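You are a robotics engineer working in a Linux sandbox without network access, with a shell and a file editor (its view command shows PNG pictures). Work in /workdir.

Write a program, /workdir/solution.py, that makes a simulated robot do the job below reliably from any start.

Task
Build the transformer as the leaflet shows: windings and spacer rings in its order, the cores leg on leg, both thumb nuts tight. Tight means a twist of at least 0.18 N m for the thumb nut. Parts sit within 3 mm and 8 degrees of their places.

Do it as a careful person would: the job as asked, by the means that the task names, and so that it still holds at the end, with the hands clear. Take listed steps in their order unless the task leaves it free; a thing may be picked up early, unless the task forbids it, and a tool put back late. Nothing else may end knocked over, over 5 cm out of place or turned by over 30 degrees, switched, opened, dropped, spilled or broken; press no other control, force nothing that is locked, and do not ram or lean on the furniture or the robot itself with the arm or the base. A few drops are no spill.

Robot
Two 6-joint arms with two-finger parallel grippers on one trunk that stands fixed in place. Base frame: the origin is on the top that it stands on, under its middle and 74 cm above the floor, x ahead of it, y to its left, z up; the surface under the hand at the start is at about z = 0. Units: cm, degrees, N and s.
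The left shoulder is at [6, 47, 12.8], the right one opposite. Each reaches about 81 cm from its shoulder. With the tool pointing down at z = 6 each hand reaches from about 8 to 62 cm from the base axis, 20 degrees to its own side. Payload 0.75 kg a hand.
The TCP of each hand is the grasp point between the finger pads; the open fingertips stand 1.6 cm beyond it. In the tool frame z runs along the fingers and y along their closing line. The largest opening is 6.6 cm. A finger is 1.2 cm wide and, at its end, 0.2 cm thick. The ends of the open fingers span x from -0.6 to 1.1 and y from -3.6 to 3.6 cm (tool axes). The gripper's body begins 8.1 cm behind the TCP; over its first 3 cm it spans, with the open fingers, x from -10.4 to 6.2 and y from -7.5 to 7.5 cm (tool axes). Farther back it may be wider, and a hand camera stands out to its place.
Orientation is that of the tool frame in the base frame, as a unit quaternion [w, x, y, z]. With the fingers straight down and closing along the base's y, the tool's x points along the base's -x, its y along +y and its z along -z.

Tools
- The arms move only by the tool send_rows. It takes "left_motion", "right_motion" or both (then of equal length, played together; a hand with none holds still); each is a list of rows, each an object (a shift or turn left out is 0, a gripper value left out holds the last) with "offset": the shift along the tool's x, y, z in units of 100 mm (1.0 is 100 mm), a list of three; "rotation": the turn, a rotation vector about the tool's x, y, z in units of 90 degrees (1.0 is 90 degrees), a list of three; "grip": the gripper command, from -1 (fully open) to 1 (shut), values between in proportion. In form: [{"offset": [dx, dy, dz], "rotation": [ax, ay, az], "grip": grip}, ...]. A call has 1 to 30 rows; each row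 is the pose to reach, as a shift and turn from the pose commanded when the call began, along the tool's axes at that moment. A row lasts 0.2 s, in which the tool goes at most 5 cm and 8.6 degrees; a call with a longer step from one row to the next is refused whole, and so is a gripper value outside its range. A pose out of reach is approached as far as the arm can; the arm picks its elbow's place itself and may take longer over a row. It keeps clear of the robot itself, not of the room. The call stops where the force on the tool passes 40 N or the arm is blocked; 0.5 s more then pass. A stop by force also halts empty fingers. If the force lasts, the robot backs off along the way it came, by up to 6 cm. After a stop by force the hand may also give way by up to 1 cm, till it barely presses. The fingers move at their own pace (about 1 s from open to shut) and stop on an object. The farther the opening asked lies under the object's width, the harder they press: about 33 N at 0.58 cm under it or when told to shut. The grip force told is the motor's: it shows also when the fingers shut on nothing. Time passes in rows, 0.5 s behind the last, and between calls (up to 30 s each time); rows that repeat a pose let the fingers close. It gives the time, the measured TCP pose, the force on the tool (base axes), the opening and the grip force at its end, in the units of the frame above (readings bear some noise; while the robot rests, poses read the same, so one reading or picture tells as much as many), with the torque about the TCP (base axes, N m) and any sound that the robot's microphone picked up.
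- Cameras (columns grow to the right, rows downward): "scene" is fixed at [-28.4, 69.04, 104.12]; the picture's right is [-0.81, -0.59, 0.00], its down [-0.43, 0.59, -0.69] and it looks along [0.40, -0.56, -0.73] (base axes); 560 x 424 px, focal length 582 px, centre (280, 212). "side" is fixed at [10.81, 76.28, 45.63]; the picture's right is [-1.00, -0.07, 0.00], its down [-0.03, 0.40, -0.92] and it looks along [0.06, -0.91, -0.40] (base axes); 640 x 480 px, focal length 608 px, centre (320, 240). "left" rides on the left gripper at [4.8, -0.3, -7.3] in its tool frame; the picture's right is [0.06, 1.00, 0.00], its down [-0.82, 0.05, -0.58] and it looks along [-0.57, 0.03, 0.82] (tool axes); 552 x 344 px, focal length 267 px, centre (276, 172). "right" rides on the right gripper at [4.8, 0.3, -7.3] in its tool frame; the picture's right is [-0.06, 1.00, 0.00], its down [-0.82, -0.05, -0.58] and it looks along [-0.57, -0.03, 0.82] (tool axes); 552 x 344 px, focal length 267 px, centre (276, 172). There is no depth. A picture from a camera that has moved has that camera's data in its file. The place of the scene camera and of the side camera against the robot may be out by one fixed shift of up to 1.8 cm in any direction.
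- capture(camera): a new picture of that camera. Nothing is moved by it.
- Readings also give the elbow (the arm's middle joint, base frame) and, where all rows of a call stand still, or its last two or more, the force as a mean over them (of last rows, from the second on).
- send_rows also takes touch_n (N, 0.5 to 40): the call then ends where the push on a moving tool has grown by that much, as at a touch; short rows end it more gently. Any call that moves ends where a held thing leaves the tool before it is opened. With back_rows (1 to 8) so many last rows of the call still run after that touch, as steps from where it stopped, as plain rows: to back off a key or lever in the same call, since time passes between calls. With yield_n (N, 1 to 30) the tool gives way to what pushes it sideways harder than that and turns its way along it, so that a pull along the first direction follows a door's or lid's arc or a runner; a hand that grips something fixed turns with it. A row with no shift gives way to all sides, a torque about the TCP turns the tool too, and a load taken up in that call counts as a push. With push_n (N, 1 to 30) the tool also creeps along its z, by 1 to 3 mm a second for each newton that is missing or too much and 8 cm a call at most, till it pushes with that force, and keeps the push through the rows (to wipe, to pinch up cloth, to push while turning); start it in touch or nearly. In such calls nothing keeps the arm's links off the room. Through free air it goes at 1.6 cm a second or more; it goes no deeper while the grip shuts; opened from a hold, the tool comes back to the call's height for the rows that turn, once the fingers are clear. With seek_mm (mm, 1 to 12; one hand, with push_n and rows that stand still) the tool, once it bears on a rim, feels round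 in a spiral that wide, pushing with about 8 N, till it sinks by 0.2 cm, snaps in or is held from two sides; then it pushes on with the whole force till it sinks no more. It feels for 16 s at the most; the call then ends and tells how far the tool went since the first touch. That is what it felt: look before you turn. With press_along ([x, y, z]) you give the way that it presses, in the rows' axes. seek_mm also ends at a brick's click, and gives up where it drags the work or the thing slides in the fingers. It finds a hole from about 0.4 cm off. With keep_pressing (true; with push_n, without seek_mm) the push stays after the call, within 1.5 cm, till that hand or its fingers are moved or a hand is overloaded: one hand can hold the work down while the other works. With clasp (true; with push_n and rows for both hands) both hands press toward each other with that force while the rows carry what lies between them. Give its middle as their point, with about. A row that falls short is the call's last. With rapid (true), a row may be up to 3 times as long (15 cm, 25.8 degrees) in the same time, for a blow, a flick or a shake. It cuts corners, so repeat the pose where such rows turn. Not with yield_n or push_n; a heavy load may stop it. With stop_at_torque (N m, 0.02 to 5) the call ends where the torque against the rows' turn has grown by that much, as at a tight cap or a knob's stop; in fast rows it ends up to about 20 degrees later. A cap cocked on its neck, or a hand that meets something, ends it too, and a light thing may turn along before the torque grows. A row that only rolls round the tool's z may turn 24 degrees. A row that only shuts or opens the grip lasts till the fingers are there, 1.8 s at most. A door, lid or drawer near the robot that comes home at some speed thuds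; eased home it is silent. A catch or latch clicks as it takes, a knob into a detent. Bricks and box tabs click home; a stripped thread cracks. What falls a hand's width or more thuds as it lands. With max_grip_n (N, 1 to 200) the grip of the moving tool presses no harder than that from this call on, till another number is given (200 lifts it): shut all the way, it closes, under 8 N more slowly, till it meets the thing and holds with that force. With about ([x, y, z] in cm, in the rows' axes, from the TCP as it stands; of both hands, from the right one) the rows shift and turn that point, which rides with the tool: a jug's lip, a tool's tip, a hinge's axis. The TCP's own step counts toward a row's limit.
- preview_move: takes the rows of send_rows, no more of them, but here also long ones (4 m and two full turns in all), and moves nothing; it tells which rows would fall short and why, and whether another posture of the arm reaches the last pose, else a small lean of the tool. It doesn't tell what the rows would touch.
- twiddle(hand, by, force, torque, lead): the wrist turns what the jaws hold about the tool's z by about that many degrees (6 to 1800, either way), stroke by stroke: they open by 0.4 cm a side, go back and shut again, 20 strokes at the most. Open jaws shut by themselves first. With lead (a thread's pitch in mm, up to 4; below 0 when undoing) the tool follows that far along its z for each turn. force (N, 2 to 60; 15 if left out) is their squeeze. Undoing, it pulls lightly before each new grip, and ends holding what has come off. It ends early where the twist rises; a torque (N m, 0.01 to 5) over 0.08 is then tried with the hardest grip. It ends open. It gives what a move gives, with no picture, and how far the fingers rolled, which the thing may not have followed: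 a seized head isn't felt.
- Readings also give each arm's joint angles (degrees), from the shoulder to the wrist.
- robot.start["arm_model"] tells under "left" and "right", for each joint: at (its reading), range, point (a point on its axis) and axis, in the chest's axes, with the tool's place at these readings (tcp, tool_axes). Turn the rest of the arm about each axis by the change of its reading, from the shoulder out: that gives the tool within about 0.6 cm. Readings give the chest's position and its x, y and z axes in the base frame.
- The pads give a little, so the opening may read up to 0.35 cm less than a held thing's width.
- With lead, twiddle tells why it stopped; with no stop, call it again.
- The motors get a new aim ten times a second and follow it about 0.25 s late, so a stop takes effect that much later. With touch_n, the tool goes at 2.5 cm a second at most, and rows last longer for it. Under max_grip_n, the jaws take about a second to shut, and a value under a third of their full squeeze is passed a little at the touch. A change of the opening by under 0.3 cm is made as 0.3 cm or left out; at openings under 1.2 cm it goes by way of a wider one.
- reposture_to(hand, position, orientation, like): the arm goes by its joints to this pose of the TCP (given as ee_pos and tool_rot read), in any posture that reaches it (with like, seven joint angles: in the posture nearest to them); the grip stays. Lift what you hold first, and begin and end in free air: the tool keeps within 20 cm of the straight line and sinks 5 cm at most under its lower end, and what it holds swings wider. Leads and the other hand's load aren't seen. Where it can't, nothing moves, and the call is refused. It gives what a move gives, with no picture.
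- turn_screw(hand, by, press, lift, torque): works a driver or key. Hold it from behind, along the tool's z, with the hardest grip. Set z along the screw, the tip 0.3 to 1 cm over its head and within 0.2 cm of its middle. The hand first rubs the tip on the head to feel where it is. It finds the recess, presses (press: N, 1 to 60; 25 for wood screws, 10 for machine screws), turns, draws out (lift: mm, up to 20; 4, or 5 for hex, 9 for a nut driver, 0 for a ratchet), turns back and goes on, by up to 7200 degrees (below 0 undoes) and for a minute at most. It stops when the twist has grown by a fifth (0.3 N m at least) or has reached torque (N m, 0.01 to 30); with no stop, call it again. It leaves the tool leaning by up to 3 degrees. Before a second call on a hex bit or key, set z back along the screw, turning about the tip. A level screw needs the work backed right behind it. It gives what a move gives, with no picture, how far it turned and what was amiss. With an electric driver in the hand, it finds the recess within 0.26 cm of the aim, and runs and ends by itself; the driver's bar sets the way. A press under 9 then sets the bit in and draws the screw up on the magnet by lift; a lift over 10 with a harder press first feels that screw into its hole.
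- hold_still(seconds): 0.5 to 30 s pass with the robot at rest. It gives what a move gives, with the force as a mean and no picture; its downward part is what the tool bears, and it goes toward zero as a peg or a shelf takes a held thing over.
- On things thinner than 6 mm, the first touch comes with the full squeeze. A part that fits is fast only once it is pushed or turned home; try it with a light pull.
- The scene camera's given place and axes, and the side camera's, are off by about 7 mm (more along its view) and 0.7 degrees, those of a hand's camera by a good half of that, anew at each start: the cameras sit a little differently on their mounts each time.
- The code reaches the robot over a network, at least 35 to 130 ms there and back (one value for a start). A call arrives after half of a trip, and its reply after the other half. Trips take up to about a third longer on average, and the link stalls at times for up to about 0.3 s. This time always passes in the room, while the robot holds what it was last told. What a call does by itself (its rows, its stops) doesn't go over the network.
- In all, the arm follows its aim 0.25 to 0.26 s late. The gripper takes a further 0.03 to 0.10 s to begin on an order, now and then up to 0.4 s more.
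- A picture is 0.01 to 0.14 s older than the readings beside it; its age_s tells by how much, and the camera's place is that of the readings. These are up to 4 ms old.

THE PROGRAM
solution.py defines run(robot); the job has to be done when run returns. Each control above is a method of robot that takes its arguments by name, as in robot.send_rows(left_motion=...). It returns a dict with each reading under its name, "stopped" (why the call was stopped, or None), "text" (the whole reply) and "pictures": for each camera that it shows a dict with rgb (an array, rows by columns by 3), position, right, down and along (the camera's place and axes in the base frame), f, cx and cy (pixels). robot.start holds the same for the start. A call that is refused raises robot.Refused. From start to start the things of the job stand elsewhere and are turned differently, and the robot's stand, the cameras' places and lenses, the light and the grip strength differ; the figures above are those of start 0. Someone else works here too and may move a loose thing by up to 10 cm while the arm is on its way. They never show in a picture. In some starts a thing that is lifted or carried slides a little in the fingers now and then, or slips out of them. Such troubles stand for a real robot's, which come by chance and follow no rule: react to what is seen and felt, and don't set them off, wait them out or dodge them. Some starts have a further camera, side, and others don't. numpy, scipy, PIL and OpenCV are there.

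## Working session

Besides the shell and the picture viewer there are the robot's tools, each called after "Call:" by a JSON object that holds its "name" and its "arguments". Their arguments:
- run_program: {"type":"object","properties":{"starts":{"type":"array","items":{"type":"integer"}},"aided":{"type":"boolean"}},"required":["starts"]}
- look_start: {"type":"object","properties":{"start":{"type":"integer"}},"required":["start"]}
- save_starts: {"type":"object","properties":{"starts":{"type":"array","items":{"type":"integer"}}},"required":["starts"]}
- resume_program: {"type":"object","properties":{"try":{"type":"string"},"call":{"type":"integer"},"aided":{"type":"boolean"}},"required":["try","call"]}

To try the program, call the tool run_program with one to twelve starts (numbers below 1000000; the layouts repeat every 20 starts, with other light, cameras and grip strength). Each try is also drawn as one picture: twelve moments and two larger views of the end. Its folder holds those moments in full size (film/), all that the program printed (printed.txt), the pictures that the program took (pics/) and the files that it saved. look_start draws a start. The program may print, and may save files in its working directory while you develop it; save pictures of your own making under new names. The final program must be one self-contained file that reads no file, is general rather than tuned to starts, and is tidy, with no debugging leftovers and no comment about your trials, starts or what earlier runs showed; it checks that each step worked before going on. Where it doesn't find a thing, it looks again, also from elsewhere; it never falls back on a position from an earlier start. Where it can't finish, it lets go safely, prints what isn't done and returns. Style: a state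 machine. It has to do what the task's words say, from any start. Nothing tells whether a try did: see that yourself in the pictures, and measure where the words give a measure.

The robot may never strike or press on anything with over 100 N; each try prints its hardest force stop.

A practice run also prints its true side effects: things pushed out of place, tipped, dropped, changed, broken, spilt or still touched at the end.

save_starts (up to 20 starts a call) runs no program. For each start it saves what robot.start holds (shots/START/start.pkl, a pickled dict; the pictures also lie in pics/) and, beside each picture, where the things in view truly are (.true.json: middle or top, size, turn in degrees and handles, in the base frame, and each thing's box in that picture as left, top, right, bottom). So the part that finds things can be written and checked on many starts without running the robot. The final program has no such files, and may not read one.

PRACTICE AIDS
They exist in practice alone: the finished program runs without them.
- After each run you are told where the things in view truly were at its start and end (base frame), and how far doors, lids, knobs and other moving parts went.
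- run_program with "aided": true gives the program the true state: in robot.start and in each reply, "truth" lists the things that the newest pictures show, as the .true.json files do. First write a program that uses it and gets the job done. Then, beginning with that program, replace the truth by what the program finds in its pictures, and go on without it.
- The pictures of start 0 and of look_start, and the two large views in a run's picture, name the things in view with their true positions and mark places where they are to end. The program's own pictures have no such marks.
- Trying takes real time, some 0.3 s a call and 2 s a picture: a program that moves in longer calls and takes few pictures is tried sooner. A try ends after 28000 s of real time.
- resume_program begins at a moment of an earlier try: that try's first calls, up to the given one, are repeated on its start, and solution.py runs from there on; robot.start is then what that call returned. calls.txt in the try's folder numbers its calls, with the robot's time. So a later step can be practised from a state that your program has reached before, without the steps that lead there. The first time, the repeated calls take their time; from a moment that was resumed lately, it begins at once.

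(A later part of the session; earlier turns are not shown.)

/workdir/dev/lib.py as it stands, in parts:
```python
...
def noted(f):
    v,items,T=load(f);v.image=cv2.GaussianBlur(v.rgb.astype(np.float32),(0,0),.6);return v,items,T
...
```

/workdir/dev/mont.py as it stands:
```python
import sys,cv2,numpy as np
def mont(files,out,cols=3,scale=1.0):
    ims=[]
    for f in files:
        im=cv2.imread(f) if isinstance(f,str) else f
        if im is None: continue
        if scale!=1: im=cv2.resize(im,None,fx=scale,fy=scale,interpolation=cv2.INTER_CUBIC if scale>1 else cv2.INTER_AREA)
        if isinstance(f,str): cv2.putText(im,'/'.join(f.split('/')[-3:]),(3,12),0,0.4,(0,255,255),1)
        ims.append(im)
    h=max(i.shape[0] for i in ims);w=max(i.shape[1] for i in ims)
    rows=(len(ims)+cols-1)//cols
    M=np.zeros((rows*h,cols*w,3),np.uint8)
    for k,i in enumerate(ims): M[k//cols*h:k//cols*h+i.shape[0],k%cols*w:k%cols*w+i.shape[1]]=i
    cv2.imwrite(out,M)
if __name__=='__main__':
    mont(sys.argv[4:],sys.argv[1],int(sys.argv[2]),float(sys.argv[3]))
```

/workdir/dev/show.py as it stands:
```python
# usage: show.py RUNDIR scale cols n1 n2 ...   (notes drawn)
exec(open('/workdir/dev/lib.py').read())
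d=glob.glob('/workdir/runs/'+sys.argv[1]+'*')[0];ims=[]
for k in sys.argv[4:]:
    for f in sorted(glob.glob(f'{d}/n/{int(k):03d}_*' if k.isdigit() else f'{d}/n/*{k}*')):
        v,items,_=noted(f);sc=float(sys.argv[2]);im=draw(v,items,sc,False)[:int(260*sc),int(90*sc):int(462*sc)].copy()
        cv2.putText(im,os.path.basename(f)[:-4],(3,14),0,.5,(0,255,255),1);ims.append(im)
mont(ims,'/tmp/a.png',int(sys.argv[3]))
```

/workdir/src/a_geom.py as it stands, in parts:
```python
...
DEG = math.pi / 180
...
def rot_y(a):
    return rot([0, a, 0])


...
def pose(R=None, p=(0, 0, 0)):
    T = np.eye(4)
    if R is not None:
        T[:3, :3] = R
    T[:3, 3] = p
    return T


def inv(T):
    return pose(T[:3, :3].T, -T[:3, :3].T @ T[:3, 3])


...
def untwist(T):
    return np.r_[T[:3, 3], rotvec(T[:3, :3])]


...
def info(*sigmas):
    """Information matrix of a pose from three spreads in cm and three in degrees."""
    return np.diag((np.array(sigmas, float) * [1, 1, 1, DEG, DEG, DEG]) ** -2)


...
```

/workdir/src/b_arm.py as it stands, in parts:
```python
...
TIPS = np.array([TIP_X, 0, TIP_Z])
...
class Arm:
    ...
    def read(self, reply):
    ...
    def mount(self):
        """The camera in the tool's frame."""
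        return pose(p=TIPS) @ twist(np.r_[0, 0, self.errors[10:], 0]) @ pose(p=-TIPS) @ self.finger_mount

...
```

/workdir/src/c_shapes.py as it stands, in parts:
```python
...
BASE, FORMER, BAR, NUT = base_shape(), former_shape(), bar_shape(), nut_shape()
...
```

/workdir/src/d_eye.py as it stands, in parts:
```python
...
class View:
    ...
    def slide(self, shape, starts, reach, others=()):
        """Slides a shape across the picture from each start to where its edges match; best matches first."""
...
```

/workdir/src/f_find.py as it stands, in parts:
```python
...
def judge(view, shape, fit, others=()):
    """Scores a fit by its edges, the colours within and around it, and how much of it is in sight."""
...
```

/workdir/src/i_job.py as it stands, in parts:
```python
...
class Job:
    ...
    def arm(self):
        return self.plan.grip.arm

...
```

Call:
{"name": "run_program", "arguments": {"starts": [60,64,65,71,73,74,76,78]}}

```text
start 60: the program ran to its end; ended at 1422 s after 907 calls; force stops 6, the hardest at 57 N; side effects: none; picture: runs/027_start60/film.png
truly, at the start (base frame, cm): 
truly, at the end (base frame, cm): transformer base middle [29.5, -1.5, 5.0], turned -92.0 degrees; ferrite core middle [29.6, -1.7, 2.9], turned 88.0 degrees; ferrite core middle [29.5, -1.3, 6.0], turned -92.0 degrees; coil former middle [29.5, -1.5, 4.4], turned -78.0 degrees; copper winding middle [29.6, -1.6, 3.1], turned -2.0 degrees; spacer ring middle [29.5, -1.4, 5.5], turned -157.0 degrees; taped winding middle [29.5, -1.5, 4.8], turned 54.0 degrees; spacer ring middle [29.6, -1.5, 4.0], turned 5.0 degrees; red winding middle [29.5, -1.3, 6.1], turned -170.0 degrees; clamp bar middle [29.5, -1.2, 8.1], turned 88.0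 degrees; thumb nut middle [29.3, -6.1, 10.2], turned 131.0 degrees; thumb nut middle [21.0, 0.3, 0.7], turned 58.0 degrees; yellow fuse middle [34.9, 44.0, 2.6], turned -90.0 degrees; orange fuse middle [30.9, 44.0, 2.6], turned -90.0 degrees; control card middle [39.3, 44.0, 3.2], turned -90.0 degrees; orange fuse middle [34.8, 50.4, 2.6], turned -90.0 degrees
Giving up: the right arm was stopped on its way
Not in place: thumb nut, thumb nut

start 64: the program ran to its end; ended at 1277 s after 864 calls; force stops 0; side effects: none; picture: runs/027_start64/film.png
truly, at the start (base frame, cm): 
truly, at the end (base frame, cm): transformer base middle [15.9, 3.8, 4.4], turned 18.0 degrees; ferrite core middle [15.9, 3.9, 2.4], turned 18.0 degrees; ferrite core middle [15.9, 3.9, 5.5], turned -161.0 degrees; coil former middle [15.9, 3.9, 3.9], turned -81.0 degrees; copper winding middle [16.0, 3.8, 2.6], turned 98.0 degrees; spacer ring middle [15.9, 3.9, 4.9], turned -66.0 degrees; taped winding middle [15.9, 3.9, 4.2], turned 141.0 degrees; spacer ring middle [15.9, 3.9, 3.4], turned -66.0 degrees; red winding middle [15.9, 3.9, 5.5], turned 116.0 degrees; clamp bar middle [15.9, 3.8, 7.5], turned -162.0 degrees; thumb nut middle [11.1, 2.2, 8.6], turned 147.0 degrees; thumb nut middle [20.6, 5.4, 8.6], turned -47.0 degrees; control card middle [34.3, 44.0, 3.2], turned -90.0 degrees; orange fuse middle [25.9, 44.0, 2.6], turned -90.0 degrees; kitting block middle [27.8, 47.2, 1.4], turned -90.0 degrees; power board leaflet middle [53.2, 71.0, 13.3], turned -90.0 degrees
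The transformer is built.

start 65: the program ran to its end; ended at 980 s after 605 calls; force stops 0; side effects: none; picture: runs/027_start65/film.png
truly, at the start (base frame, cm): 
truly, at the end (base frame, cm): transformer base middle [35.5, -9.8, 4.4], turned -121.0 degrees; ferrite core middle [35.5, -9.8, 2.4], turned -121.0 degrees; ferrite core middle [35.5, -9.9, 5.5], turned -120.0 degrees; coil former middle [35.5, -9.8, 3.9], turned 9.0 degrees; copper winding middle [35.5, -9.9, 2.6], turned 5.0 degrees; spacer ring middle [35.5, -9.8, 4.9], turned -31.0 degrees; taped winding middle [35.5, -9.8, 4.2], turned 176.0 degrees; spacer ring middle [35.5, -9.8, 3.4], turned -33.0 degrees; red winding middle [35.5, -9.8, 5.5], turned -29.0 degrees; clamp bar middle [35.5, -9.7, 7.5], turned -121.0 degrees; thumb nut middle [32.9, -14.1, 8.6], turned -50.0 degrees; thumb nut middle [38.0, -5.5, 8.6], turned -137.0 degrees; orange fuse middle [34.9, 35.4, 2.6], turned -90.0 degrees; orange fuse middle [30.9, 35.4, 2.6], turned -90.0 degrees; driver card middle [39.3, 35.4, 3.2], turned -90.0 degrees; long terminal block middle [26.5, 35.4, 2.4], turned -90.0 degrees
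The transformer is built.

start 71: the program ran to its end; ended at 745 s after 389 calls; force stops 0; side effects: none; picture: runs/027_start71/film.png
truly, at the start (base frame, cm): 
truly, at the end (base frame, cm): 
Giving up: the spacer ring is not where it was
Not in place: spacer ring, red winding, upper core, clamp bar, thumb nut, thumb nut

start 73: the program ran to its end; ended at 957 s after 574 calls; force stops 0; side effects: none; picture: runs/027_start73/film.png
truly, at the start (base frame, cm): 
truly, at the end (base frame, cm): transformer base middle [37.6, -4.6, 4.4], turned -10.0 degrees; ferrite core middle [37.6, -4.6, 2.4], turned 170.0 degrees; ferrite core middle [37.5, -4.7, 5.5], turned 169.0 degrees; coil former middle [37.5, -4.7, 3.9], turned 58.0 degrees; copper winding middle [37.5, -4.7, 2.6], turned -28.0 degrees; spacer ring middle [37.6, -4.7, 4.9], turned -100.0 degrees; taped winding middle [37.6, -4.7, 4.2], turned -138.0 degrees; spacer ring middle [37.5, -4.6, 3.4], turned -100.0 degrees; red winding middle [37.6, -4.7, 5.5], turned 83.0 degrees; clamp bar middle [37.5, -4.6, 7.5], turned 169.0 degrees; thumb nut middle [42.5, -5.5, 8.6], turned 120.0 degrees; thumb nut middle [32.7, -3.7, 8.6], turned 119.0 degrees; orange fuse middle [35.9, 40.4, 2.6], turned -90.0 degrees; orange fuse middle [39.9, 40.4, 2.6], turned -90.0 degrees; orange fuse middle [35.9, 34.0, 2.6], turned -90.0 degrees; long terminal block middle [31.5, 40.4, 2.4], turned -90.0 degrees
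The transformer is built.

start 74: the program ran to its end; ended at 1049 s after 487 calls; force stops 1, the hardest at 40 N; side effects: none; picture: runs/027_start74/film.png
truly, at the start (base frame, cm): 
truly, at the end (base frame, cm): transformer base middle [30.2, -0.1, 4.4], turned 124.0 degrees; ferrite core middle [30.2, -0.1, 2.4], turned -57.0 degrees; ferrite core middle [30.3, -0.1, 5.5], turned -57.0 degrees; coil former middle [30.2, -0.1, 3.9], turned 1.0 degrees; copper winding middle [30.2, -0.1, 2.6], turned 168.0 degrees; spacer ring middle [30.3, -0.1, 4.9], turned 32.0 degrees; taped winding middle [30.3, -0.1, 4.2], turned 109.0 degrees; spacer ring middle [30.3, -0.1, 3.4], turned 34.0 degrees; red winding middle [30.2, -0.2, 5.5], turned -147.0 degrees; clamp bar middle [12.2, -14.7, 0.5], turned -131.0 degrees; thumb nut middle [35.1, -38.7, 0.7], turned -104.0 degrees; thumb nut middle [17.9, -24.4, 0.7], turned 88.0 degrees; orange fuse middle [29.9, 40.4, 2.6], turned -90.0 degrees; driver card middle [34.3, 40.4, 3.2], turned -90.0 degrees; yellow fuse middle [29.9, 34.0, 2.6], turned -90.0 degrees; control card middle [34.3, 34.0, 3.2], turned -90.0 degrees
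Giving up: no hand can get at the clamp bar
Not in place: clamp bar, thumb nut, thumb nut

start 76: the program ran to its end; ended at 1266 s after 822 calls; force stops 0; side effects: none; picture: runs/027_start76/film.png
truly, at the start (base frame, cm): 
truly, at the end (base frame, cm): transformer base middle [31.5, -6.1, 4.4], turned 4.0 degrees; ferrite core middle [31.5, -6.1, 2.4], turned 4.0 degrees; ferrite core middle [31.5, -6.0, 5.5], turned 179.0 degrees; coil former middle [31.5, -6.0, 3.9], turned 105.0 degrees; copper winding middle [31.5, -6.0, 2.6], turned 7.0 degrees; spacer ring middle [31.5, -6.0, 4.9], turned -92.0 degrees; taped winding middle [31.5, -6.0, 4.2], turned 93.0 degrees; spacer ring middle [31.5, -6.0, 3.4], turned -87.0 degrees; red winding middle [31.5, -6.0, 5.5], turned 90.0 degrees; clamp bar middle [31.4, -6.1, 7.5], turned -176.0 degrees; thumb nut middle [26.5, -6.5, 8.6], turned -47.0 degrees; thumb nut middle [36.4, -5.7, 8.6], turned 116.0 degrees; orange fuse middle [34.9, 40.4, 2.6], turned -90.0 degrees; orange fuse middle [30.9, 40.4, 2.6], turned -90.0 degrees; yellow fuse middle [34.9, 34.0, 2.6], turned -90.0 degrees; driver card middle [39.3, 40.4, 3.2], turned -90.0 degrees
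The transformer is built.

start 78: the program ran to its end; ended at 953 s after 603 calls; force stops 0; side effects: none; picture: runs/027_start78/film.png
truly, at the start (base frame, cm): 
truly, at the end (base frame, cm): transformer base middle [33.1, -1.4, 4.4], turned -4.0 degrees; ferrite core middle [33.1, -1.3, 2.4], turned 176.0 degrees; ferrite core middle [33.1, -1.4, 5.5], turned -4.0 degrees; coil former middle [33.1, -1.4, 3.9], turned 61.0 degrees; copper winding middle [33.1, -1.4, 2.6], turned 92.0 degrees; spacer ring middle [33.1, -1.4, 4.9], turned -92.0 degrees; taped winding middle [33.1, -1.3, 4.2], turned -173.0 degrees; spacer ring middle [33.0, -1.4, 3.4], turned -95.0 degrees; red winding middle [33.1, -1.3, 5.5], turned 88.0 degrees; clamp bar middle [33.1, -1.4, 7.5], turned 176.0 degrees; thumb nut middle [38.1, -1.7, 8.6], turned -113.0 degrees; thumb nut middle [28.1, -1.0, 8.6], turned 33.0 degrees; yellow fuse middle [34.9, 44.0, 2.6], turned -90.0 degrees; orange fuse middle [30.9, 44.0, 2.6], turned -90.0 degrees; control card middle [39.3, 44.0, 3.2], turned -90.0 degrees; short terminal block middle [26.5, 44.0, 2.4], turned -90.0 degrees
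The transformer is built.
```

```bash
cd /workdir; for s in 60 71 74; do echo == $s; W=170 dev/lg 027_start$s 'TROUBLE|PLAN|lies|tight|heap|!' | head -70; done
```

```text
== 60
PLAN lower core right cost 0.1 pitch 0 tilt 0 True 4.4 [15.58 -2.53  1.54] [30.22  2.37  0.8 ] 0
TROUBLE the lower core hangs askew in the fingers
PLAN lower core left cost 0.1 pitch 0 tilt 0 True 4.4 [21.51 -2.94  1.54] [30.22  2.37  0.8 ] 0
   ! left astray stopped in row 10 (left hand): the held thing left the tool; the commanded pose is now the measured one []
TROUBLE the left arm was stopped on its way
 heap 0.42 [22.6 -3.6  0.9] 0.69
 lies 0.55 [23.35 -3.92  1.11] tilt 90 low 0.02 False
PLAN lower core right cost 6.9 pitch 60 tilt 90 False 6.6 [23.35 -3.92  1.11] [20.63 -3.37  0.38] 20
 lies 0.98 [20.65 -3.61  1.54] tilt 0 low -0.03 False
PLAN lower core left cost 0.0 pitch 0 tilt 0 True 4.4 [20.65 -3.61  1.54] [30.2   2.33  0.8 ] 0
PLAN coil former left cost 0.1 pitch 0 tilt 0 True 4.9 [40.74  4.62  2.2 ] [30.21  2.37  1.6 ] 0
PLAN copper winding left cost 0.0 pitch 0 tilt 0 True 6.4 [33.92 17.26  0.7 ] [30.17  2.34  1.77] 0
PLAN spacer ring right cost 0.1 pitch 0 tilt 0 True 6.4 [ 32.83 -17.28   1.6 ] [30.18  2.34  3.17] 0
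PLAN taped winding left cost 0.0 pitch 0 tilt 0 True 6.4 [23.48 20.42  0.55] [30.19  2.34  3.57] 0
PLAN spacer ring right cost 0.9 pitch 10 tilt 0 True 6.4 [ 32.81 -10.03   1.6 ] [30.25  2.33  4.67] 0
PLAN red winding right cost 0.1 pitch 0 tilt 0 True 6.4 [ 39.98 -10.06   1.8 ] [30.2   2.33  5.07] 0
PLAN upper core left cost 0.0 pitch 0 tilt 0 True 4.4 [11.96 25.43  1.54] [30.17  2.4   3.88] 0
 lies 0.73 [11.94 25.45  1.54] tilt 0 low -0.03 False
PLAN upper core left cost 0.0 pitch 0 tilt 0 True 4.4 [11.94 25.45  1.54] [30.17  2.4   3.88] 0
PLAN clamp bar left cost 0.0 pitch 0 tilt 0 True 4.2 [13.34 13.5   0.45] [30.21  2.37  7.08] 0
PLAN thumb nut right cost 0.0 pitch 0 tilt 0 True 4.7 [ 21.92 -27.21   0.65] [31.56 -2.42  7.98] 0
TROUBLE the thumb nut hangs askew in the fingers
PLAN thumb nut left cost 0.0 pitch 0 tilt 0 True 4.7 [20.98 -0.03  0.65] [31.63 -2.58  7.98] 0
TROUBLE the thumb nut hangs askew in the fingers
PLAN thumb nut right cost 0.0 pitch 0 tilt 0 True 4.7 [ 19.43 -14.51   0.65] [31.55 -3.11  7.98] 0
TROUBLE the thumb nut hangs askew in the fingers
PLAN thumb nut right cost 0.0 pitch 0 tilt 0 True 4.7 [21.06 -6.22  0.65] [31.56 -3.19  7.98] 0
TROUBLE the thumb nut does not go in
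PLAN thumb nut right cost 0.0 pitch 0 tilt 0 True 4.7 [21.01 -5.94  0.65] [31.55 -3.9   7.98] 0
TROUBLE the thumb nut does not go in
PLAN thumb nut right cost 0.0 pitch 0 tilt 0 True 4.7 [20.94 -6.11  0.65] [31.58 -3.9   7.98] 0
TROUBLE the thumb nut hangs askew in the fingers
PLAN thumb nut right cost 0.0 pitch 0 tilt 0 True 4.7 [20.99 -6.01  0.65] [31.65 -3.97  7.98] 0
TROUBLE the thumb nut hangs askew in the fingers
PLAN thumb nut right cost 0.0 pitch 0 tilt 0 True 4.7 [21.   -6.19  0.65] [31.63 -3.95  7.98] 0
   ! right astray stopped in row 15 (right hand): the held thing left the tool; the commanded pose is now the measured one []
TROUBLE the thumb nut met something over the base
 heap 0.33 [34.  -4.4  9. ] 0.56
 heap 0.24 [ 51.8 -13.6   0.9] 0.22
 heap 0.10 [50.8 -0.4  0.9] 0.27
 lies 0.75 [33.62 -5.16 10.29] tilt 4 low 9.60 False
PLAN thumb nut right cost 0.0 pitch 0 tilt 0 True 4.7 [33.62 -5.16 10.29] [33.62 -5.65  7.98] 0
TROUBLE the thumb nut hangs askew in the fingers
   ! right astray stopped in row 14 (right hand): the force on the tool passed its limit at 55 N (the readings are from after the stop); the commanded pose is now the mea
TROUBLE the right arm was stopped on its way
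   ! right astray stopped in row 6 (right hand): the force on the tool passed its limit at 57 N (the readings are from after the stop); the commanded pose is now the meas
TROUBLE the right arm was stopped on its way
   ! right astray stopped in row 6 (right hand): the force on the tool passed its limit at 55 N (the readings are from after the stop); the commanded pose is now the meas
TROUBLE the right arm was stopped on its way
   ! right astray stopped in row 6 (right hand): the force on the tool passed its limit at 49 N (the readings are from after the stop); the commanded pose is now the meas
TROUBLE the right arm was stopped on its way
   ! right astray stopped in row 7 (right hand): the force on the tool passed its limit at 50 N (the readings are from after the stop); the commanded pose is now the meas
TROUBLE the right arm was stopped on its way
   ! right astray stopped in row 7 (right hand): the force on the tool passed its limit at 50 N (the readings are from after the stop); the commanded pose is now the meas
TROUBLE the right arm was stopped on its way
== 71
PLAN lower core left cost 3.0 pitch 0 tilt 0 True 4.4 [10.18  4.22  1.54] [ 6.78 23.12  0.8 ] 0
PLAN coil former left cost 0.1 pitch 0 tilt 0 True 4.9 [38.56 32.69  2.2 ] [ 6.89 23.13  1.6 ] 0
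PLAN copper winding left cost 0.0 pitch 0 tilt 0 True 6.4 [22.17  5.49  0.7 ] [ 6.91 23.17  1.77] 0
PLAN spacer ring left cost 1.4 pitch -10 tilt 0 True 6.4 [29.73 -9.61  1.6 ] [ 6.9  23.2   3.17] 0
TROUBLE the fingers missed the spacer ring
 heap 0.24 [48.6 14.2  0.9] 0.61
 lies 0.58 [47.19 18.6   2.06] tilt 72 low -0.28 False
PLAN spacer ring left cost 2.9 pitch 20 tilt 0 True 6.4 [ 26.15 -15.87   1.6 ] [ 6.9  23.2   3.17] 0
PLAN taped winding left cost 0.0 pitch 0 tilt 0 True 6.4 [28.65 22.19  0.55] [ 6.9  23.19  3.57] 0
TROUBLE no hand can get at the spacer ring
 heap 0.18 [49.6 27.   0.9] 0.58
 heap 0.13 [48.4 11.8  0.9] 0.17
 heap 0.16 [55.2 38.8  0.9] 0.37
 heap 0.14 [46.6 -4.6  0.9] 0.49
 heap 0.11 [56.4 -5.   0.9] 0.32
 heap 0.09 [33.8 -3.4  0.9] 0.00
TROUBLE the spacer ring is not where it was
 heap 0.14 [49.6 26.8  0.9] 0.58
 heap 0.11 [50.2 35.6  0.9] 0.58
 heap 0.11 [48.4 11.8  0.9] 0.39
 heap 0.14 [29.2 12.2  0.9] 0.00
 heap 0.13 [50.4 53.   0.9] 0.19
 heap 0.08 [36.  29.2  0.9] 0.00
TROUBLE the spacer ring is not where it was
 heap 0.12 [50.2 35.6  0.9] 0.61
TROUBLE the spacer ring is not where it was
 heap 0.26 [48.4 10.4  0.9] 0.80
TROUBLE the spacer ring is not where it was
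 heap 0.17 [48.6 13.4  0.9] 0.52
 heap 0.21 [54.4 -9.8  0.9] 0.44
 heap 0.15 [49.6 27.6  0.9] 0.15
 heap 0.18 [ 30.2 -13.2   0.9] 0.08
 heap 0.13 [47.6 -5.2  0.9] 0.59
 heap 0.17 [53.8 38.2  0.9] 0.05
TROUBLE the spacer ring is not where it was
 heap 0.15 [47.4 -2.2  0.9] 0.55
 heap 0.13 [48.  13.6  0.9] 0.45
 heap 0.06 [31.  -8.   0.9] 0.32
 heap 0.04 [34.8 -2.   0.9] 0.00
 heap 0.05 [26.4 12.8  0.9] 0.00
 heap 0.05 [19.6  6.4  0.9] 0.00
TROUBLE the spacer ring is not where it was
 heap 0.20 [48.8 15.4  0.9] 0.40
 heap 0.09 [26.  18.6  0.9] 0.00
 heap 0.05 [35.8  1.6  0.9] 0.00
 heap 0.04 [31.  -8.   0.9] 0.16
 heap 0.04 [32.2  9.   0.9] 0.00
 heap 0.04 [17.8  7.   0.9] 0.00
TROUBLE the spacer ring is not where it was
 heap 0.25 [56.8 -5.4  0.9] 0.18
 heap 0.17 [49.6 27.2  0.9] 0.11
 heap 0.18 [57.6 40.   0.9] 0.24
 heap 0.12 [26.6  5.   0.9] 0.00
 heap 0.08 [40.4 26.8  0.9] 0.00
 heap 0.10 [30.4 -3.   0.9] 0.00
 heap 0.29 [ 9.  27.6  0.9] 0.50
 heap 0.27 [ 9.2 18.2  0.9] 0.47
 heap 0.14 [50.4 36.2  0.9] 0.64
TROUBLE the spacer ring is not where it was
 heap 0.13 [50.4 52.2  0.9] 0.87
 lies 0.70 [47.   53.92  4.91] tilt 69 low 2.87 False
TROUBLE no hand can get at the spacer ring
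 heap 0.19 [51.6 51.8  0.9] 0.10
 heap 0.12 [50.2 34.8  0.9] 0.24
 heap 0.11 [38.8 36.   0.9] 0.00
 heap 0.05 [44.4 55.8  0.9] 0.01
 heap 0.07 [62.2 43.6  0.9] 0.00
 heap 0.07 [48.8 29.8  0.9] 0.53
TROUBLE the spacer ring is not where it was
 heap 0.13 [50.2 35.6  0.9] 0.53
== 74
PLAN lower core left cost 0.1 pitch 0 tilt 0 True 4.4 [14.78  5.38  1.54] [30.18 -0.01  0.8 ] 0
PLAN coil former left cost 0.0 pitch 0 tilt 0 True 4.9 [ 9.7  25.13  2.2 ] [30.23  0.02  1.6 ] 0
PLAN copper winding left cost 0.0 pitch 0 tilt 0 True 6.4 [13.61 -4.22  0.7 ] [30.19  0.05  1.77] 0
PLAN spacer ring right cost 0.1 pitch 0 tilt 0 True 6.4 [ 29.3  -26.78   1.6 ] [30.23  0.07  3.17] 0
PLAN taped winding left cost 0.0 pitch 0 tilt 0 True 6.4 [ 9.45 11.31  0.55] [30.23  0.01  3.57] 0
PLAN spacer ring right cost 0.1 pitch 0 tilt 0 True 6.4 [ 28.79 -19.58   1.6 ] [30.24 -0.    4.67] 0
PLAN red winding right cost 0.2 pitch 0 tilt 0 True 6.4 [ 35.97 -19.08   1.8 ] [30.22 -0.06  5.07] 0
PLAN upper core left cost 0.0 pitch 0 tilt 0 True 4.4 [23.5  24.24  1.54] [30.26 -0.04  3.88] 0
 lies 0.82 [23.4  24.31  1.54] tilt 0 low -0.06 False
PLAN upper core left cost 0.0 pitch 0 tilt 0 True 4.4 [23.4  24.31  1.54] [30.26 -0.04  3.88] 0
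PLAN clamp bar right cost 0.2 pitch 0 tilt 0 True 4.2 [ 33.88 -17.78   0.45] [30.19 -0.03  7.08] 0
   ! right  stopped in row 3 (right hand): the force on the tool passed its limit at 40 N (the readings are from after the stop); the commanded pose is now the measured o
TROUBLE the right arm was stopped on its way
 heap 0.39 [31.  -5.6  0.9] 0.59
 heap 0.41 [35.4 -3.2  0.9] 0.28
 heap 0.36 [ 42.6 -12.8   0.9] 0.27
 heap 0.39 [25.8  2.   2.5] 0.48
 heap 0.34 [ 12.8 -14.    0.9] 0.53
 heap 0.21 [ 28.  -18.4   0.9] 0.82
 lies 0.47 [ 32.   -18.68   1.32] tilt 90 low 0.24 False
TROUBLE no hand can get at the clamp bar
 heap 0.42 [35.4 -3.2  0.9] 0.46
 heap 0.38 [31.2 -5.8  0.9] 0.46
 heap 0.36 [ 42.6 -12.8   0.9] 0.25
 heap 0.39 [25.6  2.   2.5] 0.61
 lies 0.39 [27.33 -4.03  5.34] tilt 16 low 4.45 False
PLAN clamp bar right cost 3.4 pitch -0 tilt 16 True 4.2 [27.33 -4.03  5.34] [30.18 -0.02  7.08] 0
TROUBLE the fingers missed the clamp bar
 heap 0.40 [31.  -5.8  0.9] 0.46
 heap 0.42 [25.4  2.4  2.5] 0.46
 heap 0.32 [35.6 -3.2  0.9] 0.83
 lies 0.51 [41.18 -5.51  1.29] tilt 69 low -0.16 False
TROUBLE no hand can get at the clamp bar
 heap 0.38 [35.2 -3.   0.9] 0.59
 heap 0.33 [ 42.6 -13.    0.9] 0.55
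 heap 0.43 [25.4  3.2  0.9] 0.37
 heap 0.33 [31.2 -6.8  2.5] 0.66
 lies 0.49 [27.99 -4.87  5.07] tilt 18 low 4.04 False
PLAN clamp bar right cost 3.6 pitch -0 tilt 18 True 4.2 [27.99 -4.87  5.07] [30.2  -0.03  7.08] 0
TROUBLE the fingers missed the clamp bar
 heap 0.39 [31.  -5.8  0.9] 0.49
 heap 0.42 [25.4  2.2  2.5] 0.61
 lies 0.48 [32.25  2.17  2.23] tilt 17 low 0.80 False
TROUBLE no hand can get at the clamp bar
 heap 0.41 [35.4 -2.8  0.9] 0.75
 lies 0.69 [41.03 -5.87  1.12] tilt 66 low 0.25 False
TROUBLE no hand can get at the clamp bar
 heap 0.39 [35.4 -3.   0.9] 0.65
 lies 0.54 [33.71  0.88  1.27] tilt 68 low -0.02 False
TROUBLE no hand can get at the clamp bar
 heap 0.42 [35.4 -2.8  0.9] 0.93
 lies 0.61 [41.19 -6.04  1.12] tilt 66 low -0.14 False
TROUBLE no hand can get at the clamp bar
 heap 0.38 [35.2 -3.   0.9] 0.54
 heap 0.34 [ 42.6 -13.    0.9] 0.71
 lies 0.65 [41.3  -6.2   1.27] tilt 61 low -0.21 False
TROUBLE no hand can get at the clamp bar
 heap 0.39 [35.4 -3.   0.9] 0.32
 heap 0.35 [ 42.6 -13.    0.9] 0.66
 lies 0.59 [41.14 -5.89  1.19] tilt 67 low -0.10 False
TROUBLE no hand can get at the clamp bar
 heap 0.39 [35.4 -3.   0.9] 0.38
 heap 0.34 [ 42.6 -13.    0.9] 0.68
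 lies 0.77 [41.23 -6.01  1.34] tilt 67 low -0.40 False
TROUBLE no hand can get at the clamp bar
 heap 0.39 [35.4 -3.   0.9] 0.63
 lies 0.63 [33.5   0.59  1.09] tilt 29 low -0.32 False
TROUBLE no hand can get at the clamp bar
```

```bash
cd /workdir && grep -n 'PLAN thumb nut' runs/027_start60/log.txt | head -3; W=190 dev/lg 027_start60 | sed -n '/PLAN thumb nut/,$p' | head -120
```

```text
351:PLAN thumb nut right cost 0.0 pitch 0 tilt 0 True 4.7 [ 21.92 -27.21   0.65] [31.56 -2.42  7.98] 0
423:PLAN thumb nut left cost 0.0 pitch 0 tilt 0 True 4.7 [20.98 -0.03  0.65] [31.63 -2.58  7.98] 0
466:PLAN thumb nut right cost 0.0 pitch 0 tilt 0 True 4.7 [ 19.43 -14.51   0.65] [31.55 -3.11  7.98] 0
PLAN thumb nut right cost 0.0 pitch 0 tilt 0 True 4.7 [ 21.92 -27.21   0.65] [31.56 -2.42  7.98] 0
[348] approach
 close 0.95 0.95 [-0.02  0.01 -0.01 -0.02 -0.1   0.2 ]
[351] pick
 pick [-0.01  0.04 -0.06] width 2.45 force 23.8 -0.5
 held 0.99 43 [-0.   -0.01  0.08  0.01 -0.23  0.  ]
[357] carry
 held 0.97 43 [ 0.01  0.   -0.01 -0.11  0.04  0.  ]
 base 0.88 195 [-0.06  0.01 -0.03 -0.17 -0.13  0.16]
[360] aim
 held 0.97 43 [-0.01 -0.    0.01  0.06 -0.06 -0.  ]
 base 0.87 180 [-0.03 -0.03 -0.08 -0.18  0.14  0.08]
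 both [-0.01  0.06  0.56] 1.5
 settled True [ 0.03  0.03 -0.02 -0.3   0.2  -0.12] hover 0.70
[366] enter
   dip more 0.27334448325711946 2.2
   dip more 0.27334448325711946 3.4
 dipped 11.9
 held 0.99 41 [-0.27  0.01  0.03  0.18  0.29  0.01]
 base 0.90 164 [-0.07 -0.04 -0.13  0.08  0.76 -0.73]
 both [-0.16  0.11  0.01] 1.2
[370] draw_back
[371] aim
 held 0.92 43 [-0.02  0.    0.02  0.07  0.4  -0.  ]
 base 0.87 189 [-0.02 -0.01 -0.08  0.03  0.54 -0.17]
 both [ 0.13 -0.07  0.91] 0.8
 settled True [ 0.02 -0.01  0.03  0.4   0.08 -0.34] hover 0.98
[375] enter
 dipped 5.0
 held 0.97 42 [-0.01 -0.    0.   -0.02  0.4   0.  ]
 base 0.88 167 [ 0.03  0.   -0.08 -0.09  0.57  0.24]
 both [0.11 0.01 0.19] 0.6
[377] draw_back
[378] aim
 held 0.95 43 [ 0.03  0.   -0.03  0.   -0.29  0.  ]
 base 0.85 175 [ 0.01 -0.02 -0.12  0.06  0.59 -0.13]
 both [0.06 0.   0.41] 0.6
 settled True [ 0.   -0.01 -0.03 -0.16  0.3   0.11] hover 0.47
[383] enter
   dip more 0.4045493204559065 2.9
 dipped 6.4
 held 0.98 43 [-0.01 -0.    0.01  0.04  0.03 -0.  ]
 base 0.88 169 [-0.01  0.   -0.12 -0.01  0.66  0.07]
 both [ 0.02 -0.05  0.19] 0.1
[386] draw_back
[387] aim
 held 0.99 42 [ 0.01 -0.   -0.01 -0.1  -0.1   0.  ]
 base 0.88 184 [-0.02  0.01 -0.08  0.04  0.46 -0.06]
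 both [ 0.16 -0.12  0.64] 0.4
 settled True [ 0.    0.03  0.03  0.58  0.18 -0.25] hover 0.62
[390] enter
   dip more 0.1676019341983519 1.5
   dip more 0.15760575938607602 3.4
 dipped 8.9
 held 0.89 49 [ 0.24 -0.04 -0.69  0.17  7.89  0.06]
TROUBLE the thumb nut hangs askew in the fingers
[394] recover
[394] put_down
 put [20.98 -0.03  0.05] 0 0.04 0.9
[399] choose
PLAN thumb nut left cost 0.0 pitch 0 tilt 0 True 4.7 [20.98 -0.03  0.65] [31.63 -2.58  7.98] 0
[399] approach
 close 0.98 0.98 [-0.45  0.06  0.08 -0.03 -0.16  1.1 ]
[403] pick
 pick [0.01 0.   0.07] width 2.48 force 23.9 2.1
 held 0.99 44 [-0.04  0.    0.07 -0.07 -0.68 -0.  ]
[408] carry
 held 0.94 44 [-0.03 -0.01  0.06 -0.04 -0.12  0.  ]
 base 0.90 170 [-0.49  0.15  0.08 -0.1  -0.91 -1.16]
[411] aim
 held 0.97 43 [-0.01 -0.02  0.04 -0.39 -0.26  0.  ]
 base 0.93 151 [ 0.01 -0.01  0.08 -0.12 -0.73  0.03]
 both [-0.06  0.01  0.37] 1.5
 settled True [ 0.    0.03  0.02 -0.3  -0.13 -0.07] hover 0.52
[420] enter
   dip more 0.3619864948179998 1.0
 dipped 4.8
 held 0.97 43 [-0.   -0.   -0.01 -0.31  0.91 -0.  ]
 base 0.92 149 [ 0.   -0.01  0.07 -0.22 -0.6   0.06]
 both [-0.11 -0.04  0.13] 0.6
[423] draw_back
[424] aim
 held 0.99 43 [-0.02 -0.01  0.01 -0.21  0.6  -0.  ]
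 base 0.89 149 [-0.02 -0.02  0.02 -0.3  -0.35  0.  ]
 both [ 0.01 -0.01  0.52] 0.7
 settled True [-0.02 -0.01 -0.03 -0.31 -0.13 -0.1 ] hover 0.52
[426] enter
   dip more 0.42791440656898594 -0.3
 dipped 3.1
 held 0.95 42 [ -0.01   0.03  -0.01   0.23 -17.23  -0.08]
TROUBLE the thumb nut hangs askew in the fingers
[429] recover
[429] put_down
 put [20.96  0.09  0.05] 0 0.05 0.8
[435] choose
PLAN thumb nut right cost 0.0 pitch 0 tilt 0 True 4.7 [ 19.43 -14.51   0.65] [31.55 -3.11  7.98] 0
[435] approach
 close 0.96 0.96 [-0.07 -0.03  0.04  0.1  -0.03 -0.44]
[440] pick
 pick [-0.03  0.01  0.08] width 2.48 force 24.4 5.2
 held 0.98 43 [-0.07 -0.    0.07 -0.02 -0.48  0.  ]
[445] carry
 held 0.99 42 [ 0.01  0.   -0.03 -0.1   0.02 -0.  ]
 base 0.94 192 [-0.07 -0.    0.02 -0.09  0.84 -0.34]
[448] aim
 held 0.96 43 [-0.   -0.    0.   -0.03 -0.12  0.  ]
 base 0.93 184 [-0.01 -0.01 -0.05  0.13  0.95 -0.02]
 both [-0.03  0.05  0.66] 1.4
 settled True [ 0.02 -0.03 -0.06 -0.29  0.45 -0.03] hover 0.64
[452] enter
   dip more 0.12391905888359744 3.1
   dip more 0.12467233973148417 2.5
   dip more 0.11467642763917141 2.7
 dipped 5.1
 held 0.85 50 [ 0.15 -0.04 -0.68  0.29  9.56  0.05]
TROUBLE the thumb nut hangs askew in the fingers
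[457] recover
[457] put_down
 put [21.06 -6.22 -0.05] 1 -0.06 0.3
[462] choose
```

```bash
cd /workdir && export OMP_NUM_THREADS=1; ls runs/027_start60/n | sed -n 85,125p | tr '\n' ' '; cat dev/zoom.py; for s in 64 65 73 76 78; do echo == $s; W=150 dev/lg 027_start$s | sed -n '/PLAN thumb nut/,$p' | grep -E 'both|dipped|TROUBLE|tight|PLAN|start_nut' ; done | head -120
```

```text
085_base.pkl 086_held.pkl 087_base.pkl 088_held.pkl 089_base.pkl 090_base.pkl 091_close.pkl 092_held.pkl 093_held.pkl 094_base.pkl 095_held.pkl 096_base.pkl 097_held.pkl 098_base.pkl 099_base.pkl 100_close.pkl 101_held.pkl 102_held.pkl 103_base.pkl 104_held.pkl 105_base.pkl 106_held.pkl 107_base.pkl 108_held.pkl 109_base.pkl 110_held.pkl 111_base.pkl 112_held.pkl 113_base.pkl 114_held.pkl 115_base.pkl 116_held.pkl 117_base.pkl 118_held.pkl 119_close.pkl 120_held.pkl 121_held.pkl 122_base.pkl 123_held.pkl 124_base.pkl 125_held.pkl # usage: zoom.py RUNDIR scale cols n1 n2 ...   (notes drawn, cropped to 110 px around the item)
exec(open('/workdir/dev/lib.py').read())
d=glob.glob('/workdir/runs/'+sys.argv[1]+'*')[0];ims=[];R=int(os.environ.get('R',60))
for k in sys.argv[4:]:
    for f in sorted(glob.glob(f'{d}/n/{int(k):03d}_*' if k.isdigit() else f'{d}/n/*{k}*')):
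        v,items,_=noted(f);sc=float(sys.argv[2]);im=draw(v,items,sc,False);c=v.project(apply(items[0][1],[0,0,items[0][0].height/2]))
        im=cv2.getRectSubPix(im,(int(2*R*sc),int(2*R*sc)),tuple(c*sc));cv2.putText(im,os.path.basename(f)[:-4],(3,14),0,.5,(0,255,255),1);ims.append(im)
mont(ims,'/tmp/a.png',int(sys.argv[3]))
== 64
PLAN thumb nut right cost 0.0 pitch 0 tilt 0 True 4.7 [ 24.71 -25.31   0.65] [11.17  2.11  7.98] 0
 both [-0.01 -0.03  0.45] 1.6
 dipped 5.5
 both [-0.09 -0.1  -0.13] 1.7
 both [0.04 0.2  0.79] 2.2
 dipped 4.7
 both [-0.17 -0.22 -0.07] 4.0
TROUBLE the thumb nut hangs askew in the fingers
PLAN thumb nut left cost 0.0 pitch 0 tilt 0 True 4.7 [15.07 -6.03  0.65] [11.2   2.11  7.98] 0
 both [-0.11  0.09  0.63] 1.2
 dipped 0.8
 both [ 0.   -0.02 -0.13] 0.7
[383] start_nut
 both [ 0.04 -0.01 -0.13] 0.8
[612] tighten
 tight 0.25 [0.15 0.14 0.2  0.17 0.15 0.15 0.12 0.11 0.02 0.15 0.2  0.2  0.21 0.2  0.27 0.29 0.29] 32.8 2.41
PLAN thumb nut left cost 0.0 pitch 0 tilt 0 True 4.7 [20.82 -5.99  0.65] [20.14  5.68  7.98] 0
TROUBLE the fingers missed the thumb nut
PLAN thumb nut right cost 0.0 pitch 0 tilt 0 True 4.7 [ 17.33 -11.06   0.65] [20.14  5.68  7.98] 0
 both [ 0.02 -0.05  0.34] 1.8
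 dipped 14.1
 both [-0.09 -0.1  -0.02] 0.8
 both [0.23 0.2  1.  ] 1.4
 dipped 7.6
 both [-0.06 -0.11 -0.  ] 0.3
 both [-0.09  0.15  0.57] 1.5
 dipped 4.7
 both [-0.02 -0.1   0.01] 0.7
 both [-0.19 -0.05  0.34] 1.4
 dipped 7.2
 both [-0.11 -0.11 -0.01] 1.2
 both [0.06 0.06 0.48] 1.8
 dipped 4.7
 both [-0.09 -0.1   0.  ] 1.1
 both [0.06 0.07 0.42] 2.1
 dipped 4.3
 both [0.15 0.04 0.2 ] 1.5
 both [0.   0.04 0.4 ] 2.0
 dipped 9.6
 both [0.08 0.15 0.17] 1.0
TROUBLE the thumb nut does not go in
PLAN thumb nut left cost 0.0 pitch 0 tilt 0 True 4.7 [21.   -6.13  0.65] [20.68  5.72  7.98] 0
 both [-0.06 -0.06  0.58] 1.2
 dipped 4.1
 both [-0.06 -0.01 -0.12] 0.6
[770] start_nut
 both [ 0.06 -0.09 -0.28] 1.1
[851] tighten
 tight 0.25 [0.2  0.27 0.29 0.28] 32.9 2.41
== 65
PLAN thumb nut right cost 0.0 pitch 0 tilt 0 True 4.7 [ 35.18 -43.34   0.65] [ 33.2  -14.82   7.98] 0
 both [ 0.02 -0.09  0.61] 2.0
 dipped 4.3
 both [-0.03  0.02 -0.1 ] 0.4
[361] start_nut
 both [ 0.1  -0.01 -0.14] 0.8
[447] tighten
 tight 0.30 [0.19 0.24 0.27 0.32 0.24 0.33 0.35] 33.0 2.43
PLAN thumb nut right cost 2.8 pitch 20 tilt 0 False 4.7 [ 14.43 -36.45   0.65] [21.  0.  0.] 0
PLAN thumb nut right cost 0.0 pitch 0 tilt 0 True 4.7 [20.93 -0.15  0.65] [37.66 -6.17  7.98] 0
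 both [ 0.13 -0.06  0.59] 1.4
 dipped 3.5
 both [-0.04 -0.01 -0.1 ] 0.6
[496] start_nut
 both [ 0.08  0.01 -0.15] 0.6
[588] tighten
 tight 0.30 [0.17 0.17 0.22 0.26 0.26 0.27 0.32 0.36] 33.0 2.45
== 73
PLAN thumb nut right cost 0.0 pitch 0 tilt 0 True 4.7 [ 31.69 -30.64   0.65] [42.47 -4.57  7.98] 0
 both [ 0.03 -0.02  0.48] 1.5
 dipped 2.0
 both [ 0.01 -0.07 -0.16] 0.7
[350] start_nut
 both [-0.03 -0.07 -0.22] 0.5
[439] tighten
 tight 0.27 [0.18 0.19 0.27 0.31 0.3 ] 32.8 2.4
PLAN thumb nut right cost 0.1 pitch 0 tilt 0 True 4.7 [ 44.84 -36.27   0.65] [32.74 -3.93  7.98] 0
 both [0.04 0.09 0.33] 0.8
 dipped 0.9
 both [ 0.02  0.01 -0.09] 0.2
[472] start_nut
 both [ 0.04 -0.08 -0.11] 1.1
[553] tighten
 tight 0.27 [0.18 0.16 0.14 0.17 0.16 0.08 0.21 0.2  0.25 0.25 0.24 0.3  0.32] 33.1 2.4
== 76
PLAN thumb nut right cost 0.0 pitch 0 tilt 0 True 4.7 [ 10.03 -22.25   0.65] [27.07 -6.95  7.98] 0
 both [-0.1   0.02  0.73] 1.8
 dipped 4.1
 both [-0.   -0.08 -0.04] 0.9
 both [0.03 0.07 0.64] 0.9
 dipped 6.1
 both [-0.03 -0.12 -0.05] 0.9
 both [0.02 0.15 0.82] 1.9
 dipped 4.6
 both [-0.05 -0.13 -0.08] 0.9
 both [0.27 0.13 0.62] 2.4
 dipped 1.7
 both [-0.16 -0.18 -0.29] 1.4
 both [0.26 0.12 0.81] 1.4
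 dipped 7.7
 both [-0.08 -0.19 -0.08] 1.3
 both [-0.14  0.06  0.51] 3.8
 dipped 3.7
 both [-0.09 -0.14 -0.2 ] 1.4
 both [ 0.17 -0.05  0.55] 2.0
 dipped 4.4
 both [0.01 0.06 0.03] 1.8
TROUBLE the thumb nut does not go in
PLAN thumb nut right cost 0.0 pitch 0 tilt 0 True 4.7 [21.06 -0.09  0.65] [26.87 -6.81  7.98] 0
 both [-0.03 -0.02  0.51] 0.9
 dipped 5.3
 both [-0.09 -0.14 -0.07] 2.0
 both [0.06 0.06 0.7 ] 4.0
 dipped 3.8
 both [-0.1  -0.17 -0.21] 2.1
 both [-0.03  0.24  0.5 ] 1.5
 dipped 2.3
 both [-0.09 -0.15 -0.18] 1.1
 both [0.1  0.01 0.54] 3.2
```

```bash
cd /workdir && export OMP_NUM_THREADS=1; python3 dev/show.py 027_start60 1.8 2 103 107 111 118
```

```text
(no output)
```

View /tmp/a.png

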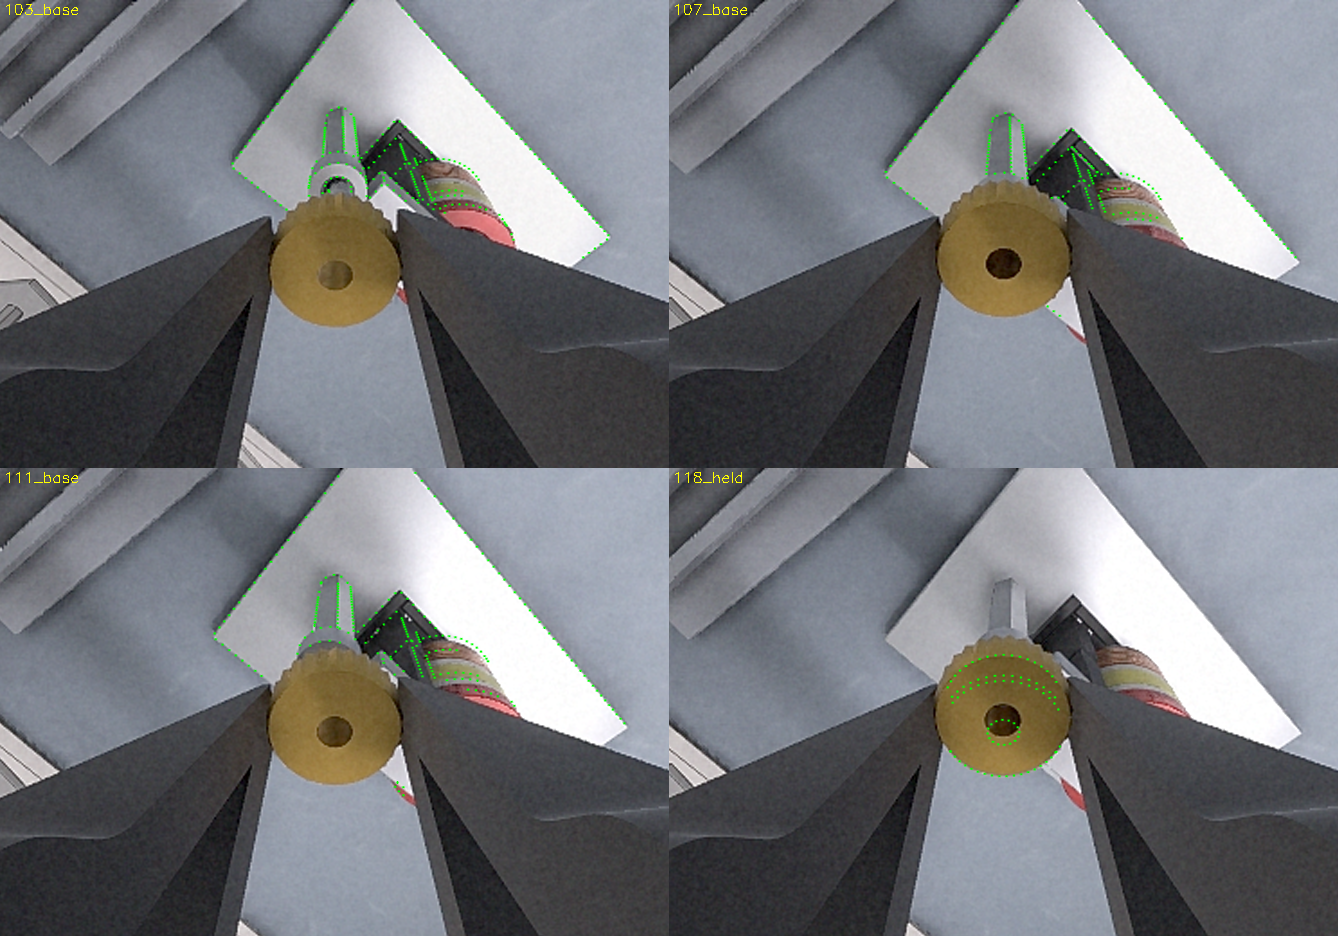

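```bash
cd /workdir && export OMP_NUM_THREADS=1; python3 - <<'E'
exec(open('dev/lib.py').read())
import collections
C=collections.defaultdict(list)
for f in sorted(glob.glob('runs/027_start*/log.txt')):
    n=None
    for l in open(f):
        if l.startswith('PLAN'):
            if n and k: C[n].append(k)
            n=' '.join(l.split()[1:3]);k=0
        if l.rstrip().endswith('] enter'): k+=1
    if n and k: C[n].append(k)
for k,v in C.items(): print(k,v)
d='runs/027_start60/n/'
hs=sorted(glob.glob(d+'*_held.pkl'))
for bad in (118,129,):
    prev=[h for h in hs if int(os.path.basename(h)[:3])<bad][-1];cur=[h for h in hs if int(os.path.basename(h)[:3])>=bad][0]
    v,it,_=noted(cur);T0=noted(prev)[1][0][1];mount=v.arm.mount;held=mount@T0;print(cur)
    fit=v.fit(NUT,T0,info(0.2,0.05,0.15,.8,2,2))
    def sh(f): print('  sup %.2f amt %.0f'%(f.support,f.amount),untwist(inv(T0)@f.pose)/[1,1,1,DEG,DEG,DEG],'judge %.2f'%judge(v,NUT,f).score,'info %.0f'%(np.trace(f.information[:3,:3])/f.amount))
    sh(fit)
    starts = [inv(mount) @ pose(p=TIPS) @ pose(rot_y(a * DEG)) @ pose(p=-TIPS) @ held for a in (-8, 8, -16, 16, -25, 25, 0)]
    for T in v.slide(NUT,starts,16): sh(v.fit(NUT,T,info(0.3, 0.1, 0.3, 2, 5, 3)))
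E
```

```text
lower core [1, 1, 1, 2, 1, 1, 1, 1]
coil former [1, 1, 1, 1, 1, 1, 1, 1]
copper winding [1, 1, 1, 1, 1, 1, 1, 1]
spacer ring [1, 1, 1, 1, 1, 1, 1, 1, 1, 1, 1, 1, 2, 1, 1]
taped winding [1, 1, 1, 1, 1, 1, 1, 1]
red winding [1, 1, 1, 1, 1, 1, 1]
upper core [1, 1, 1, 1, 1, 1, 1]
clamp bar [1, 1, 1, 1, 1, 1]
thumb nut [4, 2, 1, 7, 7, 4, 5, 6, 2, 1, 7, 1, 1, 1, 1, 1, 7, 7, 1, 1, 1, 2]
runs/027_start60/n/118_held.pkl
  sup 0.89 amt 49 [ 0.24 -0.04 -0.69  0.17  7.89  0.06] judge 0.66 info 1288
  sup 0.97 amt 46 [-0.18 -0.01 -0.03  0.16 -2.19  0.02] judge 0.90 info 2235
  sup 0.97 amt 46 [-0.19 -0.01 -0.02  0.14 -1.8   0.  ] judge 0.89 info 2246
  sup 0.84 amt 45 [ -0.06  -0.02  -0.    -1.16 -14.13  -0.12] judge 0.76 info 1981
  sup 0.90 amt 40 [  0.11   0.01   0.04  -0.42 -25.16  -0.03] judge 0.84 info 1642
  sup 0.97 amt 46 [-0.21 -0.01 -0.01  0.06 -1.41 -0.03] judge 0.88 info 2229
  sup 0.90 amt 48 [ 0.08 -0.02 -0.51  1.03 13.88 -0.17] judge 0.68 info 1532
  sup 0.85 amt 48 [ 0.01 -0.03 -0.42  0.82 15.68 -0.26] judge 0.67 info 1491
runs/027_start60/n/129_held.pkl
  sup 0.69 amt 42 [-0.08  0.05 -0.06 -0.23 -0.22 -0.  ] judge 0.65 info 1204
  sup 0.95 amt 42 [ -0.01   0.03  -0.01   0.23 -17.23  -0.08] judge 0.87 info 1535
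  sup 0.95 amt 40 [ -0.     0.03  -0.01   0.32 -17.78  -0.16] judge 0.88 info 1553
  sup 0.83 amt 43 [-0.03  0.05 -0.29 -0.42  2.08  0.13] judge 0.80 info 1532
  sup 0.91 amt 40 [ -0.05   0.03  -0.09   0.01 -10.36   0.01] judge 0.85 info 1423
  sup 0.90 amt 41 [  0.01   0.03  -0.01   0.46 -18.5   -0.23] judge 0.84 info 1531
  sup 0.86 amt 41 [-0.08  0.05 -0.24 -0.75  4.07  0.34] judge 0.81 info 1439
  sup 0.60 amt 44 [-0.46  0.01 -0.32  0.42 23.39  0.23] judge 0.44 info 609
```

```bash
cd /workdir && export OMP_NUM_THREADS=1; R=75 python3 dev/zoom.py 027_start60 3 3 123 125 127 129 121 118
```

```text
(no output)
```

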